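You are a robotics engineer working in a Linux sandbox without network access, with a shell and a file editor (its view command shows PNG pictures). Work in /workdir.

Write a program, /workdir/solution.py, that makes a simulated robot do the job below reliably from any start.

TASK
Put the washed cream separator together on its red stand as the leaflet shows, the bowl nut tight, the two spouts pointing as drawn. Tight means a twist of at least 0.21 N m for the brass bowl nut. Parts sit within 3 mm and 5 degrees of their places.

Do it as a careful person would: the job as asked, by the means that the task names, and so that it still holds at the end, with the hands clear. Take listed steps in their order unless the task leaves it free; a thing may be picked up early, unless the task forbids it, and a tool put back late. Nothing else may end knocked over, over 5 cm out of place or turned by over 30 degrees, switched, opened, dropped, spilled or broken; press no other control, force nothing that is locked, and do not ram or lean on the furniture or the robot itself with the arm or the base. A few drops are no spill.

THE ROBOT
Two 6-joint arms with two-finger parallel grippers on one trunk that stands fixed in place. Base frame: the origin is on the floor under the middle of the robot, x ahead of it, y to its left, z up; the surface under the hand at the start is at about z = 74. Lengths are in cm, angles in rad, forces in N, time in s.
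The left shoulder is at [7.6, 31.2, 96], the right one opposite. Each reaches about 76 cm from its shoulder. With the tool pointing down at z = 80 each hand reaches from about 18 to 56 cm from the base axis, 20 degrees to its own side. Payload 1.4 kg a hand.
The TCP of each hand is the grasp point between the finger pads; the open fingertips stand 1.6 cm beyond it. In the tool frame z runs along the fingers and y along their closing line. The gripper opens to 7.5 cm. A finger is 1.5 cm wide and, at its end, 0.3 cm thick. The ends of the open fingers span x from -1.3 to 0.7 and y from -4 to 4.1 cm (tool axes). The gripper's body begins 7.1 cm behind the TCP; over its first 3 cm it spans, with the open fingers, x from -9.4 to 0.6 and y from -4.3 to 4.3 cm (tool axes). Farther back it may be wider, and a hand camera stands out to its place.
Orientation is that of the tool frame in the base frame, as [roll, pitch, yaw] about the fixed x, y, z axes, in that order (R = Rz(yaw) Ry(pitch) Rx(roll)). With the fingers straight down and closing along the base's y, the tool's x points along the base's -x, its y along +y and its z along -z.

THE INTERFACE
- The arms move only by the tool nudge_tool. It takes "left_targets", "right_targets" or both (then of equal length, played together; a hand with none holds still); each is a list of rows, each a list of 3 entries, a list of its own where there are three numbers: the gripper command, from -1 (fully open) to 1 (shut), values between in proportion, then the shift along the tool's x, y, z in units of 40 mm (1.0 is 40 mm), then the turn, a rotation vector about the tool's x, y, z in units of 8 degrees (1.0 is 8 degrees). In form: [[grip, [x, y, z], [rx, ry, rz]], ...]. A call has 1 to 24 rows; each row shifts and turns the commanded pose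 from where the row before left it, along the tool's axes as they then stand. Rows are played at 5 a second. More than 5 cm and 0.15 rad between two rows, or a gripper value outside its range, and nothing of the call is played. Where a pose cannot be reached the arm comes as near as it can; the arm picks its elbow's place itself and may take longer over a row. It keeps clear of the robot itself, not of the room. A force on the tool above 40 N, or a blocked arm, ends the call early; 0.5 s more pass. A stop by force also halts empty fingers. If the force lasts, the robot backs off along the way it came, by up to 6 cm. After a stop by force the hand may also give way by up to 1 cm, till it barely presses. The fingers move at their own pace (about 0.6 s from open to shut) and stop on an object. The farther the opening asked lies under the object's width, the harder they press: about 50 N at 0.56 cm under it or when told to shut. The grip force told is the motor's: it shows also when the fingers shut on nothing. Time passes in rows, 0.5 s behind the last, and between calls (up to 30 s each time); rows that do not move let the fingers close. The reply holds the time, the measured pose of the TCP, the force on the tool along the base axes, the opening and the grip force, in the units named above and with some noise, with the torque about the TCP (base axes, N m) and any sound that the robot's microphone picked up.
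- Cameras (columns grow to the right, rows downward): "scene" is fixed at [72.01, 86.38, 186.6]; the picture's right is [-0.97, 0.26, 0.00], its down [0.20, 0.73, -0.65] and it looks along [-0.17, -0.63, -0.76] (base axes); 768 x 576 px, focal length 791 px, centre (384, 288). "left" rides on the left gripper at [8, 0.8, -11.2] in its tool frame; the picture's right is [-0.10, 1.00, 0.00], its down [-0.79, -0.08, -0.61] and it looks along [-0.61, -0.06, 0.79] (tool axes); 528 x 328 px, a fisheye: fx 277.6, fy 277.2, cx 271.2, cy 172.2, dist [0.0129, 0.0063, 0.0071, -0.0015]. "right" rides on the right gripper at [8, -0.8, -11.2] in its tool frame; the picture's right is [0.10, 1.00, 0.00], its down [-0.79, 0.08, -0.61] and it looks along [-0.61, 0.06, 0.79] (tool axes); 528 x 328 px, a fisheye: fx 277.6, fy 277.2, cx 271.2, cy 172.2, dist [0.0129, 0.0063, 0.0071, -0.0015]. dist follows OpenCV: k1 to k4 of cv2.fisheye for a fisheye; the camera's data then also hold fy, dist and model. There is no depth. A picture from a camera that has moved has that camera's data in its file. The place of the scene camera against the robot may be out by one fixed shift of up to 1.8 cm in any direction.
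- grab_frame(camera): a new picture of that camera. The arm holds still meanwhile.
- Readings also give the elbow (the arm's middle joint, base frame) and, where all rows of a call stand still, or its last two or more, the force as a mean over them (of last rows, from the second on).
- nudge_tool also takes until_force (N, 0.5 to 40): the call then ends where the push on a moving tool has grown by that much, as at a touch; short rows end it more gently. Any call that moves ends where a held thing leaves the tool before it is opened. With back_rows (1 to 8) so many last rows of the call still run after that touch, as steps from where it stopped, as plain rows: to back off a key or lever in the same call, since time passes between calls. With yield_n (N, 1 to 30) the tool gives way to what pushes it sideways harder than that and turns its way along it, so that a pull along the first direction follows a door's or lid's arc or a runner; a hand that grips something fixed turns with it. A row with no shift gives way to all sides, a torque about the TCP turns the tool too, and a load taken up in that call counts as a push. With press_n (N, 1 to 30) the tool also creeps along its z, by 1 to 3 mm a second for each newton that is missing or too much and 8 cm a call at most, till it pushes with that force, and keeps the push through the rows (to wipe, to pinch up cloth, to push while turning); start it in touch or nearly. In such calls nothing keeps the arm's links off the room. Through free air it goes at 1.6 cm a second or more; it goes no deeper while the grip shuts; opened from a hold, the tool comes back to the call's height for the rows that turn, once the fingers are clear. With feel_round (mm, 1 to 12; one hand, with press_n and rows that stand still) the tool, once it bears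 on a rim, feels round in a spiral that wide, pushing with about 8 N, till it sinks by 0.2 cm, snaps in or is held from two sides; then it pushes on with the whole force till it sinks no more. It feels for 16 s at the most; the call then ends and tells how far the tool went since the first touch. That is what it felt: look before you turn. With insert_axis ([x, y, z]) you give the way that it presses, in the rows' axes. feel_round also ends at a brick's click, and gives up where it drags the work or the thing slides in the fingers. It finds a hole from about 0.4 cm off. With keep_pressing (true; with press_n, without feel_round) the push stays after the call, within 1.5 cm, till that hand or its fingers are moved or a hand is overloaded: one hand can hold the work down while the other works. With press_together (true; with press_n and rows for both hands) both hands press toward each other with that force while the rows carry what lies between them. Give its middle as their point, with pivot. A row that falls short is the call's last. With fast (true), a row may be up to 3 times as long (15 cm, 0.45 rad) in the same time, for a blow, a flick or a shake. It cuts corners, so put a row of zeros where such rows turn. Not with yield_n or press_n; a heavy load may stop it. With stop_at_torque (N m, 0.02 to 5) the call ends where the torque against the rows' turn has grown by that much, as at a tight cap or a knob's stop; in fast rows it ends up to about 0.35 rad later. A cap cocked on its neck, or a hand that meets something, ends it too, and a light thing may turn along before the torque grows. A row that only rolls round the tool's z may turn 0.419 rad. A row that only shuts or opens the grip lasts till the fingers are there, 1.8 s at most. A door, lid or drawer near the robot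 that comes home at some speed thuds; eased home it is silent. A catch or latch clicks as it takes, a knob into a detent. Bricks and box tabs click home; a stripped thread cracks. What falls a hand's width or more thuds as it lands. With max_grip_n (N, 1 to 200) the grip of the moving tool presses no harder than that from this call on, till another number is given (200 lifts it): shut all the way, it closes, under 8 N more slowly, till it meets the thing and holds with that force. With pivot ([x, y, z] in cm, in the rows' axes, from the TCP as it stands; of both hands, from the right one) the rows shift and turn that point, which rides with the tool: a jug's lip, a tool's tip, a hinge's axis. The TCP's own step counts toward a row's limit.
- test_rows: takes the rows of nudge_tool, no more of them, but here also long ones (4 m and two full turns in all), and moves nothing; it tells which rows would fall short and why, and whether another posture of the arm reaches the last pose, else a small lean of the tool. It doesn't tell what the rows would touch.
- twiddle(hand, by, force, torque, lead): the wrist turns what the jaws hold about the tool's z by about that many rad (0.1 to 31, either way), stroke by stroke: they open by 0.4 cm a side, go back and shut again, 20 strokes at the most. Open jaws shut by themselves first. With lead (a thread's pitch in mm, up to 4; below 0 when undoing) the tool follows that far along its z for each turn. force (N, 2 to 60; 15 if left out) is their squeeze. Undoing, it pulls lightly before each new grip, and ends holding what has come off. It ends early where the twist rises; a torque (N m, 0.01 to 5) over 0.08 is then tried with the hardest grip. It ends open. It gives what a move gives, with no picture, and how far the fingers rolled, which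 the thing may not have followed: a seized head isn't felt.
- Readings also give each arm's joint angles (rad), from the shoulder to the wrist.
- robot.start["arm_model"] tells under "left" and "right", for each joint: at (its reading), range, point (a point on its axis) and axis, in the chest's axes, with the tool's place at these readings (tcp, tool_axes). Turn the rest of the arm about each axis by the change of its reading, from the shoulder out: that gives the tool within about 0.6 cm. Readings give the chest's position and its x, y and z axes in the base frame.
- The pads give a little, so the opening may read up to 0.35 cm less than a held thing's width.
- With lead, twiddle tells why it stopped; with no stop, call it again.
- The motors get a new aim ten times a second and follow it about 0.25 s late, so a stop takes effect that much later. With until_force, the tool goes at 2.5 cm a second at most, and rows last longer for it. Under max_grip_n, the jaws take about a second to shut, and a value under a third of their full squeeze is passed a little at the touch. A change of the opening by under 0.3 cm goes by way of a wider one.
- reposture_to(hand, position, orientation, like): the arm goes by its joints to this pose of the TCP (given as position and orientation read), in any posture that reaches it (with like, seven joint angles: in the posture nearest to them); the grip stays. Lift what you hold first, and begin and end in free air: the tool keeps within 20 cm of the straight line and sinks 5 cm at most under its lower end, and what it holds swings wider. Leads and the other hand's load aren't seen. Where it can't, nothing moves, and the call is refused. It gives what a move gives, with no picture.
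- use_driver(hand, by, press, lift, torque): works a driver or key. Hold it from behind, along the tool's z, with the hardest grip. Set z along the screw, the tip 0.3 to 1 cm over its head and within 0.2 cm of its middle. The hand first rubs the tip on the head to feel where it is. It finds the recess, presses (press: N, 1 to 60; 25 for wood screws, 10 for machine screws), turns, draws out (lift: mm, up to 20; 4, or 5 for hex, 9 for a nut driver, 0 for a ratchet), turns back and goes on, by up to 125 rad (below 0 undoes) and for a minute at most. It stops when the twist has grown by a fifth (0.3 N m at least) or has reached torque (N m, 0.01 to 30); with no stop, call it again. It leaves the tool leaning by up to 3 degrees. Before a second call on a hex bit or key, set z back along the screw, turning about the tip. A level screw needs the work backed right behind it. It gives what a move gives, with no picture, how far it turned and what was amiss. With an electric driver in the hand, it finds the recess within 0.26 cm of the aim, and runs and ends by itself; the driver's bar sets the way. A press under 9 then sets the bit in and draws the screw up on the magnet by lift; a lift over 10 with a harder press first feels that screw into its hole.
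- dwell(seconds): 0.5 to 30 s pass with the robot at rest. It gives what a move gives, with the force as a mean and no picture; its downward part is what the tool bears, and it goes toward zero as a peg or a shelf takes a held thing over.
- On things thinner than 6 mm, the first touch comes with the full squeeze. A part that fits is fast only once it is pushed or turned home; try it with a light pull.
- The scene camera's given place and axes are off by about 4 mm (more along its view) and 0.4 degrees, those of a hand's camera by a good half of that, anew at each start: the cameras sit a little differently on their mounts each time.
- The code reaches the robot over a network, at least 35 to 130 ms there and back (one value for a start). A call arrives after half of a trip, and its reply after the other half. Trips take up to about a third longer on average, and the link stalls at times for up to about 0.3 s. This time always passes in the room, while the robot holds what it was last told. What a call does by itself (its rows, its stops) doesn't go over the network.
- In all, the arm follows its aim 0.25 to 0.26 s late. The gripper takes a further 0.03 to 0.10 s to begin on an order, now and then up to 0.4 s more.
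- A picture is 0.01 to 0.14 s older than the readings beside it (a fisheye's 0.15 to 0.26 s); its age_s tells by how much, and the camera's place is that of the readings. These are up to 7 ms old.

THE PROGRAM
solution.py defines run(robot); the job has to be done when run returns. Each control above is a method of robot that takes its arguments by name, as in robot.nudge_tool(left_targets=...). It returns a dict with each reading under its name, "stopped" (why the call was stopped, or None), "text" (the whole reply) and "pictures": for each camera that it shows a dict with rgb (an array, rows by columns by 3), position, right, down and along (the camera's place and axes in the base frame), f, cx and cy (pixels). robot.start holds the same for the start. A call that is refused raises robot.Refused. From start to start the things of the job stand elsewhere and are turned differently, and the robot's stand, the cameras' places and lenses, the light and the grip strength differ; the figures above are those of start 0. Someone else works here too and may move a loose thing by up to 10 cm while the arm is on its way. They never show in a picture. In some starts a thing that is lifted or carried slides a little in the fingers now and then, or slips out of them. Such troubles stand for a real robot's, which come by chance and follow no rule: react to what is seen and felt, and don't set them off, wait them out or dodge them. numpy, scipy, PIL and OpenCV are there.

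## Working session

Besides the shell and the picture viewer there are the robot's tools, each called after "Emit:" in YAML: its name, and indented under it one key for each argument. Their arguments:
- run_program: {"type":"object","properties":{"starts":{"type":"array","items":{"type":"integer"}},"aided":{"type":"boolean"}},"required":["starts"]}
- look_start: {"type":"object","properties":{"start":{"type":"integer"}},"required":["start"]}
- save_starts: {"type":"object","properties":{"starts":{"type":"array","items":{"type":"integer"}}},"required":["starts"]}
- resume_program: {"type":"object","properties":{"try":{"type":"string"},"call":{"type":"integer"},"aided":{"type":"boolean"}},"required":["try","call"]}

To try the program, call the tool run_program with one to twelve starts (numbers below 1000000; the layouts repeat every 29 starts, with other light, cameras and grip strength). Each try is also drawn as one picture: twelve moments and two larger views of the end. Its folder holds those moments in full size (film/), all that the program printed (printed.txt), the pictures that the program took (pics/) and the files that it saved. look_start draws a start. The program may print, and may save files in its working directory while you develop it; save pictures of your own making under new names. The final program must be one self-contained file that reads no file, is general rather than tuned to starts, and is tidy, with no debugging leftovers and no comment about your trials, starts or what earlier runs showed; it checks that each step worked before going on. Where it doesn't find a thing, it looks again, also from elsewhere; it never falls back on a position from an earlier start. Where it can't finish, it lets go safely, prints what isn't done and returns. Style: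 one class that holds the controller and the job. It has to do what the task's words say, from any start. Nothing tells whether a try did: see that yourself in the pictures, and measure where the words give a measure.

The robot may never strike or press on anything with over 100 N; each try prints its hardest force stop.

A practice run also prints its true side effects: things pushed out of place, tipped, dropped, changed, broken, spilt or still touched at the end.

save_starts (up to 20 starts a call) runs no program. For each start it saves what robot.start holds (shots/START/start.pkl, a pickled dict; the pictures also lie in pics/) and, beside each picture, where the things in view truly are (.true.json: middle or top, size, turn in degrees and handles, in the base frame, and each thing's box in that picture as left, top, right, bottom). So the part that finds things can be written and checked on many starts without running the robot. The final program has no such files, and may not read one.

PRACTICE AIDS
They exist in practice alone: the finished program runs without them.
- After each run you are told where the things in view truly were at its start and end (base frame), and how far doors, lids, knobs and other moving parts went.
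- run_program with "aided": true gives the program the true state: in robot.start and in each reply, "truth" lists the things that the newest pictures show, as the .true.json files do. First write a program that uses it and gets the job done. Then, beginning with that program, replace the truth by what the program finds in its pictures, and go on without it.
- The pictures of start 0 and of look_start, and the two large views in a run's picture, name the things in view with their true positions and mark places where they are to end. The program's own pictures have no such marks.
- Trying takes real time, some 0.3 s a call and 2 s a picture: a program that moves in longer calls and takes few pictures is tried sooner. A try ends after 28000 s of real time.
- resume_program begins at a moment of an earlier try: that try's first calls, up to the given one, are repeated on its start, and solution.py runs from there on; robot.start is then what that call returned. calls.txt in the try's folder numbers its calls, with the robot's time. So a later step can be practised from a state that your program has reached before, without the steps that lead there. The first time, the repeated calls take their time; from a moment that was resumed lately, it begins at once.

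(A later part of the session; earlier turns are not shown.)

```bash
cd /workdir; for r in 0 10 13; do echo == $r; tail -8 runs/026_start$r/trace.txt | cut -c1-220; ls -la runs/026_start$r/.link | head; done; free -m; ps aux --sort=-rss | head -15 | cut -c1-200; cat /sys/fs/cgroup/memory.max /sys/fs/cgroup/memory.events 2>/dev/null; nproc
```

```text
== 0
    route risk 0.57 legs 1 top 101 14.7s
17   r travel (29.8 -17.2 101.0) miss (0.17 0.05 -0.07) (-0.4 0.2 -0.1) F(-3 -2 -2) Tz0.0/0.02 w7.52 g0.3 
18 LOOK right ok 3 lost []
    route risk 0.57 legs 1 top 101 17.6s
19   r travel (32.4 -35.5 101.0) miss (0.13 -0.04 -0.28) (0.3 -0.3 -0.1) F(-1 0 -1) Tz0.02/-0.05 w7.52 g0.0 
20 LOOK right ok 2 lost []
    route risk 0.06 legs 1 top 101 3.2s
21   r travel (17.0 -53.6 100.0) miss (0.06 -0.05 0.00) (0.1 0.1 -0.0) F(-2 3 -2) Tz0.01/-0.02 w7.52 g0.0 
total 188
drwxr-xr-x 2 agent agent 4096 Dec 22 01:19 .
drwxr-xr-x 4 agent agent 4096 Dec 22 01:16 ..
-rw-r--r-- 1 agent agent 5257 Jan  1  1970 answer0
-rw-r--r-- 1 agent agent 3995 Jan  1  1970 answer1
-rw-r--r-- 1 agent agent 3971 Jan  1  1970 answer10
-rw-r--r-- 1 agent agent 2262 Jan  1  1970 answer11
-rw-r--r-- 1 agent agent 3983 Jan  1  1970 answer12
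-rw-r--r-- 1 agent agent 3985 Jan  1  1970 answer13
-rw-r--r-- 1 agent agent 2264 Jan  1  1970 answer14
== 10
17   r travel (36.5 -30.7 101.0) miss (-0.04 0.07 0.02) (0.3 -0.1 -0.4) F(-3 0 -1) Tz0.03/-0.02 w7.5 g0.1 
18 LOOK right ok 2 lost []
    route risk 0.25 legs 2 top 101 4.0s
19   r travel (17.0 -53.6 100.0) miss (0.00 0.06 -0.10) (0.3 0.2 0.2) F(0 1 -0) Tz-0.04/-0.03 w7.5 g0.1 
PLAN base left cost 0.00 tilt 30 askew 2 floor 5.6 (-0.5 -0.0 7.2) 11.9s
PLAN ring right cost 0.07 tilt 45 askew 2 floor 0.1 (-0.8 -0.0 1.5) 9.2s
PLAN holder left cost 2.97 tilt 35 askew -16 floor 2.1 (-0.6 -0.0 3.7) 5.7s
PLAN silver disc right cost 0.03 tilt 45 askew 1 floor -0.6 (-0.8 -0.0 0.9) 15.0s
total 172
drwxr-xr-x 2 agent agent 4096 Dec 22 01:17 .
drwxr-xr-x 4 agent agent 4096 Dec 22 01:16 ..
-rw-r--r-- 1 agent agent 5243 Jan  1  1970 answer0
-rw-r--r-- 1 agent agent 3972 Jan  1  1970 answer1
-rw-r--r-- 1 agent agent 3984 Jan  1  1970 answer10
-rw-r--r-- 1 agent agent 2249 Jan  1  1970 answer11
-rw-r--r-- 1 agent agent 3986 Jan  1  1970 answer12
-rw-r--r-- 1 agent agent 3990 Jan  1  1970 answer13
-rw-r--r-- 1 agent agent 2251 Jan  1  1970 answer14
== 13
18 LOOK right ok 4 lost []
    route risk 0.20 legs 1 top 101 1.9s
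19   r travel (17.0 -53.6 100.0) miss (-0.02 -0.00 -0.01) (-0.1 0.3 0.2) F(-1 3 -1) Tz-0.02/0.04 w7.49 g0.0 
PLAN base left cost 0.68 tilt 60 askew -5 floor 5.6 (-0.2 -0.0 6.8) 6.6s
PLAN ring left cost 0.07 tilt 45 askew -1 floor 0.1 (-0.8 -0.0 1.5) 7.6s
PLAN holder left cost 0.01 tilt 40 askew 2 floor 2.1 (-0.6 -0.0 3.6) 7.9s
PLAN silver disc left cost 0.03 tilt 45 askew 1 floor -0.6 (-0.8 -0.0 0.9) 12.2s
PLAN silver disc left cost 0.01 tilt 40 askew -2 floor -0.6 (-0.7 -0.0 0.9) 8.4s
total 172
drwxr-xr-x 2 agent agent 4096 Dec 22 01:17 .
drwxr-xr-x 4 agent agent 4096 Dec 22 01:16 ..
-rw-r--r-- 1 agent agent 5259 Jan  1  1970 answer0
-rw-r--r-- 1 agent agent 3977 Jan  1  1970 answer1
-rw-r--r-- 1 agent agent 3973 Jan  1  1970 answer10
-rw-r--r-- 1 agent agent 2252 Jan  1  1970 answer11
-rw-r--r-- 1 agent agent 3989 Jan  1  1970 answer12
-rw-r--r-- 1 agent agent 3987 Jan  1  1970 answer13
-rw-r--r-- 1 agent agent 2254 Jan  1  1970 answer14
               total        used        free      shared  buff/cache   available
Mem:            3987         290        3782          13          77        3697
Swap:              0           0           0
USER       PID %CPU %MEM    VSZ   RSS TTY      STAT START   TIME COMMAND
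root         1  0.5  0.3  68536 14040 ?        S<Ll Dec21   3:46 /process_api --firecracker-init --addr 0.0.0.0:2024 --max-ws-buffer-size 32768 --block-local-connections --log-vsock-port 5002 --contro
agent    29709  0.0  0.1   7112  4224 ?        R    03:48   0:00 ps aux --sort=-rss
agent      444  0.0  0.0   6056  3536 ?        Ss   Dec21   0:01 bash /dev/fd/3
agent    29693  0.0  0.0   6056  3336 ?        S    03:48   0:00 bash /dev/fd/3
agent    29694  0.0  0.0   5796  3040 ?        S    03:48   0:00 bash /dev/fd/3
agent    29711  0.0  0.0   7324  2972 ?        R    03:48   0:00 cut -c1-200
agent    29710  0.0  0.0   7296  2880 ?        R    03:48   0:00 head -15
root       443  0.0  0.0   5544  1068 ?        Sl   Dec21   0:10 line_io_tools/binary_backend --uid 1000 --gid 1000 --startup-timeout 60 --env {"AWS_CA_BUNDLE": "/etc/ssl/certs/ca-certificates.crt", "
root         2  0.0  0.0      0     0 ?        S    Dec21   0:00 [kthreadd]
root         3  0.0  0.0      0     0 ?        S    Dec21   0:00 [pool_workqueue_release]
root         4  0.0  0.0      0     0 ?        I<   Dec21   0:00 [kworker/R-rcu_gp]
root         5  0.0  0.0      0     0 ?        I<   Dec21   0:00 [kworker/R-sync_wq]
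root         6  0.0  0.0      0     0 ?        I<   Dec21   0:00 [kworker/R-kvfree_rcu_reclaim]
2
```

```bash
cd /workdir; awk '/STEP base/{f=1} f' runs/026_start12/trace.txt | grep -v "route risk" | cut -c1-190 | head -100
```

```text
STEP base t 138
PLAN base left cost 0.01 tilt 40 askew -4 floor 5.6 (-0.5 -0.0 7.1) 1.1s
24   l travel (61.1 24.7 86.3) miss (0.29 -0.14 0.03) (-0.1 -0.3 -0.5) F(-5 0 0) Tz0.05/-0.01 w4.01 g0.0 
25 LOOK left ok 6 lost [] True 0.56 base(61.59 24.61 74.00) TRUE(0.81 -0.21 -0.00) tilt0
26   l pick (61.1 24.7 84.8) miss (-0.02 -0.02 -0.07) (0.1 0.1 0.1) F(-0 -1 2) Tz0.04/-0.05 w4.01 g0.1 
27   l pick (61.1 24.7 81.2) miss (-0.09 0.04 -0.10) (0.1 0.1 0.2) F(0 0 2) Tz0.03/0.01 w4.01 g0.1 
28   l shut F(-6 1 1) Tz-0.03/-0.05 w1.11 g50.5 
29   l pick (61.3 24.6 83.6) miss (0.10 -0.08 0.52) (-0.1 -0.7 -0.1) F(2 -0 -4) Tz0.0/-0.05 w1.11 g50.4 
30 LOOK left ok 6 lost [] True 0.60 base(61.45 24.56 75.86) lean0.8 TRUE(0.75 -0.16 -0.06) tilt1
31 LOOK scene ok 16 lost ['holder0.27'] True 0.59 base(61.47 24.56 75.86) lean0.7 TRUE(0.83 -0.16 -0.06) tilt1
32   l travel (56.8 8.3 92.0) miss (0.43 -0.17 0.17) (-0.1 -0.6 0.2) F(2 -1 0) Tz0.02/-0.05 w1.11 g50.5 
33 LOOK left ok 6 lost [] True 0.54 base(56.72 8.25 84.70) lean0.7 TRUE(0.98 -0.25 -0.20) tilt1
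34 LOOK scene ok 18 lost [] True 0.57 base(56.78 8.23 84.70) lean0.6 TRUE(0.92 -0.13 -0.20) tilt1
35   l lower (57.0 8.1 90.4) miss (0.04 0.08 -0.11) (-0.1 -0.2 -0.1) F(-2 0 0) Tz-0.04/-0.03 w1.11 g50.0 
36 LOOK left ok 6 lost [] True 0.54 base(57.22 8.04 83.44) lean0.4 TRUE(0.88 -0.14 -0.14) tilt0
37 LOOK scene ok 17 lost [] True 0.60 base(57.26 8.04 83.43) lean0.4 TRUE(0.84 -0.14 -0.13) tilt0
38   l settle (56.9 8.1 90.3) miss (-0.06 0.01 -0.01) (-0.1 -0.2 -0.2) F(0 0 0) Tz-0.02/0.03 w1.11 g49.8 
39   l lower (56.9 8.1 89.2) miss (0.01 -0.05 0.14) (0.1 -0.1 -0.1) F(0 -0 1) Tz0.04/-0.03 w1.11 g49.8 
40   l lower (56.9 8.1 88.8) miss (0.05 -0.04 -0.15) (0.0 -0.0 -0.1) F(1 -1 5) Tz0.05/0.02 w1.11 g49.8 
41 LOOK left ok 6 lost [] True 0.59 base(57.20 8.05 81.90) lean0.2 TRUE(0.90 -0.15 -0.10) tilt0
42 LOOK scene ok 17 lost [] True 0.58 base(57.22 8.05 81.90) lean0.3 TRUE(0.88 -0.15 -0.10) tilt0
43   l settle (56.9 8.1 88.9) miss (0.04 -0.00 -0.08) (0.2 -0.1 -0.0) F(-4 3 4) Tz0.0/0.0 w1.11 g49.6 
LOWER base True (0, 0)
44   l open F(0 0 0) Tz0.01/0.02 w4.01 g0.0 
45 LOOK left ok 6 lost [] True 0.59 base(57.19 8.05 81.95) TRUE(0.91 -0.15 -0.15) tilt0
46 LOOK scene ok 16 lost [] True 0.61 base(57.21 8.05 81.95) TRUE(0.89 -0.15 -0.15) tilt0
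MISFIT base 0.57 (-0.06 0.08 0.17) lean (0.2 0.7) base(57.21 8.05 81.95) TRUE(0.89 -0.15 -0.15) tilt0
47   l withdraw (56.9 8.2 93.6) miss (-0.35 0.25 0.50) (0.1 1.2 0.2) F(1 0 -2) Tz0.0/0.0 w4.01 g0.1 
CK 0 47
STEP ring t 277
PLAN ring left cost 0.07 tilt 45 askew -2 floor 0.1 (-0.8 -0.0 1.5) 1.5s
48   l travel (42.3 10.5 79.4) miss (0.06 -0.05 0.02) (-0.2 -0.1 0.2) F(0 1 2) Tz0.02/-0.02 w7.48 g0.1 
49 LOOK left ok 11 lost [] True 0.62 ring(43.07 10.13 75.40) TRUE(0.63 -0.13 0.00) tilt0
50   l pick (42.4 10.5 77.8) miss (0.08 -0.00 -0.16) (-0.0 -0.1 -0.3) F(-2 2 3) Tz-0.02/-0.02 w7.48 g0.0 
51   l pick (42.4 10.5 76.9) miss (-0.02 0.02 0.11) (0.1 0.3 -0.0) F(0 -0 2) Tz0.03/-0.01 w7.48 g0.1 
52   l shut F(-2 0 1) Tz0.0/-0.05 w6.51 g9.1 
53   l pick (42.5 10.5 79.3) miss (-0.07 0.05 0.23) (0.0 0.0 0.0) F(1 0 -4) Tz0.0/0.0 w6.51 g9.4 
54 LOOK left ok 10 lost [] True 0.58 ring(43.19 10.05 77.74) lean0.1 TRUE(0.61 -0.15 -0.04) tilt0
55   l travel (56.8 8.2 93.9) miss (0.00 -0.15 -0.15) (-0.1 -0.1 -0.1) F(0 -0 1) Tz0.0/-0.01 w6.51 g9.4 
56 LOOK left ok 7 lost [] True 0.65 ring(57.50 7.96 92.74) lean0.1 TRUE(0.60 -0.06 -0.04) tilt0
57   l lower (56.8 8.2 92.4) miss (0.13 0.12 0.04) (-0.1 -0.2 0.2) F(-1 -0 2) Tz-0.04/-0.01 w6.51 g9.4 
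58 LOOK left ok 6 lost [] True 0.66 ring(57.34 7.90 91.00) lean0.1 TRUE(0.66 -0.00 -0.00) tilt0
59   l settle (56.8 8.2 92.3) miss (0.01 -0.03 0.19) (-0.1 -0.1 0.1) F(-0 0 1) Tz-0.02/0.0 w6.51 g9.9 
60   l settle (56.8 8.2 92.3) miss (-0.12 0.08 -0.11) (0.0 0.3 0.2) F(-4 2 0) Tz-0.03/-0.04 w6.51 g9.7 
61   l settle (56.8 8.2 92.3) miss (-0.11 -0.00 -0.03) (0.3 0.1 -0.1) F(1 -0 1) Tz0.01/-0.04 w6.51 g9.5 
62   l settle (56.8 8.2 92.3) miss (0.13 -0.06 0.32) (0.1 -0.3 -0.1) F(6 -2 0) Tz0.02/-0.05 w6.51 g9.4 
63   l lower (56.8 8.2 84.8) miss (0.01 0.16 -0.37) (-0.0 -0.0 -0.0) F(-1 1 2) Tz-0.02/-0.04 w6.51 g9.8 
64   l settle (56.8 8.2 84.7) miss (0.01 -0.02 0.00) (0.1 0.1 -0.2) F(0 0 2) Tz-0.03/0.01 w6.51 g9.0 
65   l lower (56.8 8.2 84.3) miss (0.13 -0.02 0.01) (0.0 -0.0 -0.1) F(1 0 2) Tz0.0/-0.02 w6.51 g8.8 
66   l lower (56.8 8.2 83.9) miss (-0.13 0.09 -0.17) (0.1 0.2 -0.2) F(-7 4 4) Tz-0.03/-0.02 w6.51 g9.0 
68   l lower (56.8 8.2 83.9) miss (-0.30 0.19 -0.18) (0.4 0.4 0.1) F(-6 3 1) Tz-0.01/0.0 w6.38 g13.7 
69 LOOK left ok 7 lost [] True 0.54 ring(57.68 7.78 82.92) lean4.0 TRUE(0.82 -0.08 -0.42) tilt4
LOWER ring True (0, 0)
70   l open F(-0 -0 2) Tz-0.02/-0.01 w7.49 g0.2 
71 LOOK left ok 7 lost [] True 0.55 ring(57.72 7.81 82.91) TRUE(0.78 -0.11 -0.41) tilt5
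MISFIT ring 1.74 (0.28 -0.11 0.33) lean (5.2) ring(57.72 7.81 82.91) TRUE(0.78 -0.11 -0.41) tilt5
72   l shut F(-6 2 1) Tz-0.02/-0.01 w6.8 g9.8 
PRINT Trying again: the ring has slipped out of the fingers.
74 LOOK left ok 7 lost [] True 0.31 ring(56.24 8.11 84.14) lean18.3 TRUE(2.36 -0.41 -1.84) tilt6
75   l travel (43.1 10.3 80.5) miss (0.08 -0.04 0.23) (-0.2 -0.8 0.1) F(-2 1 2) Tz-0.02/-0.02 w1.14 g20.6 
PRINT Trying again: the ring has slipped out of the fingers.
76   l open F(0 -0 0) Tz-0.01/0.0 w7.44 g0.0 
77   l recover (43.1 10.3 83.4) miss (0.01 0.01 0.13) (0.3 0.4 0.0) F(-0 -1 -3) Tz0.01/-0.01 w7.44 g0.1 
79   l travel (17.0 53.6 100.0) miss (0.10 -0.12 0.22) (-0.1 -0.0 -0.0) F(-2 -4 -1) Tz0.02/0.02 w7.44 g0.0 
80 LOOK scene ok 17 lost ['base0.20'] None - ring(57.35 8.02 82.60) TRUE(-11.75 1.28 -6.70) tilt6
81   l travel (39.7 12.1 95.7) miss (-0.12 0.17 0.24) (0.2 0.1 -0.3) F(-5 2 -2) Tz0.03/-0.02 w7.44 g0.0 
82 LOOK left ok 12 lost ['base0.18'] None - ring(57.37 8.04 82.60) TRUE(-11.77 1.26 -6.70) tilt6
PLAN ring left cost 0.07 tilt 45 askew -2 floor 0.1 (-0.8 -0.0 1.5) 0.9s
83   l travel (44.4 9.4 79.4) miss (-0.00 -0.04 0.24) (-0.3 -0.1 -0.2) F(0 -1 3) Tz-0.01/-0.01 w7.44 g0.2 
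84 LOOK left ok 9 lost ['ring0.18'] False 0.18 ring(45.12 9.02 75.40) TRUE(0.48 0.28 0.50) tilt6
85 LOOK scene ok 15 lost ['base0.18'] None - ring(45.12 9.02 75.40) TRUE(0.48 0.28 0.50) tilt6
PRINT Trying again: the ring is not where it was.
86   l travel (35.4 17.4 101.0) miss (0.04 0.02 0.12) (0.3 0.3 0.2) F(-3 1 -2) Tz-0.05/0.0 w7.44 g0.1 
87 LOOK left ok 12 lost ['base0.12'] None - ring(45.13 9.02 75.40) TRUE(0.47 0.28 0.50) tilt6
88   l travel (20.2 7.1 101.0) miss (0.02 -0.17 0.21) (0.3 0.1 -0.0) F(-2 2 -2) Tz0.02/0.01 w7.44 g0.0 
89 LOOK left ok 7 lost ['base0.14'] None - ring(45.13 9.01 75.40) TRUE(0.47 0.29 0.50) tilt6
90   l travel (30.8 19.4 101.0) miss (0.13 -0.10 0.23) (0.4 0.3 0.2) F(-2 1 -1) Tz-0.05/0.01 w7.44 g0.1 
91 LOOK left ok 12 lost [] None - ring(45.13 9.02 75.40) TRUE(0.47 0.28 0.50) tilt6
92   l travel (31.8 37.8 101.0) miss (0.15 -0.12 0.13) (-0.1 -0.4 -0.1) F(2 1 2) Tz0.0/-0.02 w7.44 g0.1 
93 LOOK left ok 13 lost ['base0.11'] None - ring(45.16 9.03 75.40) TRUE(0.44 0.27 0.50) tilt6
94   l travel (17.0 53.6 100.0) miss (0.22 0.03 0.43) (0.1 0.4 0.1) F(-1 -3 -1) Tz-0.01/0.0 w7.44 g0.1 
95   r travel (38.2 -6.3 101.0) miss (-0.42 -0.03 -0.16) (-0.5 0.5 -0.1) F(-4 -3 -4) Tz0.0/-0.03 w7.5 g0.2 
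96 LOOK right ok 11 lost ['base0.15'] None - ring(45.16 9.02 75.40) TRUE(0.44 0.28 0.50) tilt6
97   r travel (20.4 0.8 101.0) miss (-0.28 -0.24 0.05) (-0.4 0.4 0.0) F(1 2 1) Tz0.03/-0.01 w7.5 g0.1 
98 LOOK right ok 7 lost ['base0.22'] None - ring(45.16 9.02 75.40) TRUE(0.44 0.28 0.50) tilt6
99   r travel (33.3 -9.8 101.0) miss (-0.05 -0.19 -0.21) (-0.5 0.5 -0.3) F(-5 -3 -2) Tz0.01/0.0 w7.5 g0.0 
100 LOOK right ok 7 lost [] None - ring(45.16 9.02 75.40) TRUE(0.44 0.28 0.50) tilt6
101   r travel (39.9 -32.1 101.0) miss (0.04 0.11 -0.18) (0.1 -0.0 -0.1) F(1 -1 0) Tz-0.01/-0.01 w7.5 g0.0 
102 LOOK right ok 7 lost ['base0.12'] None - ring(45.16 9.01 75.40) TRUE(0.44 0.29 0.50) tilt6
103   r travel (17.0 -53.6 100.0) miss (-0.27 -0.02 -0.18) (0.1 0.5 0.3) F(-0 2 -1) Tz0.02/0.02 w7.5 g0.1 
104 LOOK scene ok 17 lost ['base0.19'] None - ring(45.16 9.01 75.40) TRUE(0.44 0.29 0.50) tilt6
PLAN ring left cost 0.08 tilt 45 askew 18 floor 0.1 (-0.8 -0.0 1.5) 1.8s
106   l travel (44.5 9.2 79.5) miss (0.13 -0.26 0.26) (-0.1 0.0 -0.4) F(-3 1 3) Tz0.04/-0.01 w7.44 g0.1 
107 LOOK left ok 10 lost ['ring0.21'] False 0.21 ring(45.24 9.13 75.48) TRUE(0.36 0.17 0.42) tilt6
108 LOOK scene ok 15 lost ['base0.19'] None - ring(45.24 9.14 75.48) TRUE(0.36 0.16 0.42) tilt6
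PRINT Trying again: the ring is not where it was.
PLAN ring left cost 0.11 tilt 45 askew 36 floor 0.1 (-0.8 -0.0 1.5) 2.1s
109   l travel (46.7 9.4 79.4) miss (-0.03 0.02 0.23) (-0.1 -0.3 0.4) F(0 0 3) Tz-0.03/0.03 w7.44 g0.1 
110 LOOK left ok 6 lost ['hood0.22', 'ring0.29'] False 0.29 ring(47.51 9.51 75.40) TRUE(-1.91 -0.21 0.50) tilt6
111 LOOK scene ok 14 lost ['base0.19'] None - ring(47.51 9.51 75.40) TRUE(-1.91 -0.21 0.50) tilt6
```

```bash
cd /workdir; ls; wc -l src/*.py dev/*.py; ls runs 2>/dev/null | tail -5; free -m; nproc
```

```text
dev
leaf.py
pics
runs
shots
solution.py
src
start0
tab.py
v
   236 src/a_geom.py
   362 src/b_vision.py
   473 src/c_filter.py
   128 src/d_find.py
   193 src/e_plan.py
    98 src/f_motion.py
   368 src/g_job.py
     9 dev/a1.py
     7 dev/a2.py
     9 dev/a3.py
   159 dev/dv.py
    19 dev/e1.py
    25 dev/e2.py
     9 dev/e3.py
    12 dev/e4.py
   107 dev/exp.py
    17 dev/j1.py
    13 dev/j2.py
    15 dev/j3.py
    20 dev/j4.py
    10 dev/j5.py
     7 dev/k1.py
     4 dev/k2.py
    21 dev/k3.py
    23 dev/k4.py
     3 dev/k5.py
    35 dev/kin.py
    33 dev/lib.py
     6 dev/mk.py
    17 dev/models0.py
    12 dev/mont.py
     9 dev/nut.py
     8 dev/ov.py
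     7 dev/p0.py
     9 dev/p1.py
    21 dev/q.py
    31 dev/s1.py
    13 dev/s10.py
    15 dev/s2.py
    17 dev/s3.py
    17 dev/s4.py
    15 dev/s5.py
    43 dev/s6.py
     7 dev/s7.py
    16 dev/s8.py
    23 dev/s9.py
     9 dev/t1.py
    20 dev/t2.py
    13 dev/t3.py
    16 dev/t4.py
    22 dev/t5.py
    39 dev/t6.py
     6 dev/t7.py
    15 dev/t8.py
    39 dev/t9.py
     6 dev/tr.py
    25 dev/u1.py
    27 dev/u2.py
    21 dev/u3.py
    19 dev/u4.py
     8 dev/u5.py
    19 dev/u6.py
    23 dev/u7.py
    26 dev/u8.py
    27 dev/u9.py
    62 dev/vis.py
     8 dev/w1.py
    11 dev/w2.py
     6 dev/w3.py
    17 dev/w4.py
     7 dev/w5.py
    17 dev/w6.py
    15 dev/w7.py
    19 dev/w8.py
    24 dev/w9.py
    22 dev/x1.py
    28 dev/x2.py
    55 dev/xbase.py
  3372 total
026_start25
026_start26
026_start28
026_start3
026_start6
               total        used        free      shared  buff/cache   available
Mem:            3987         289        3782          13          78        3697
Swap:              0           0           0
2
```

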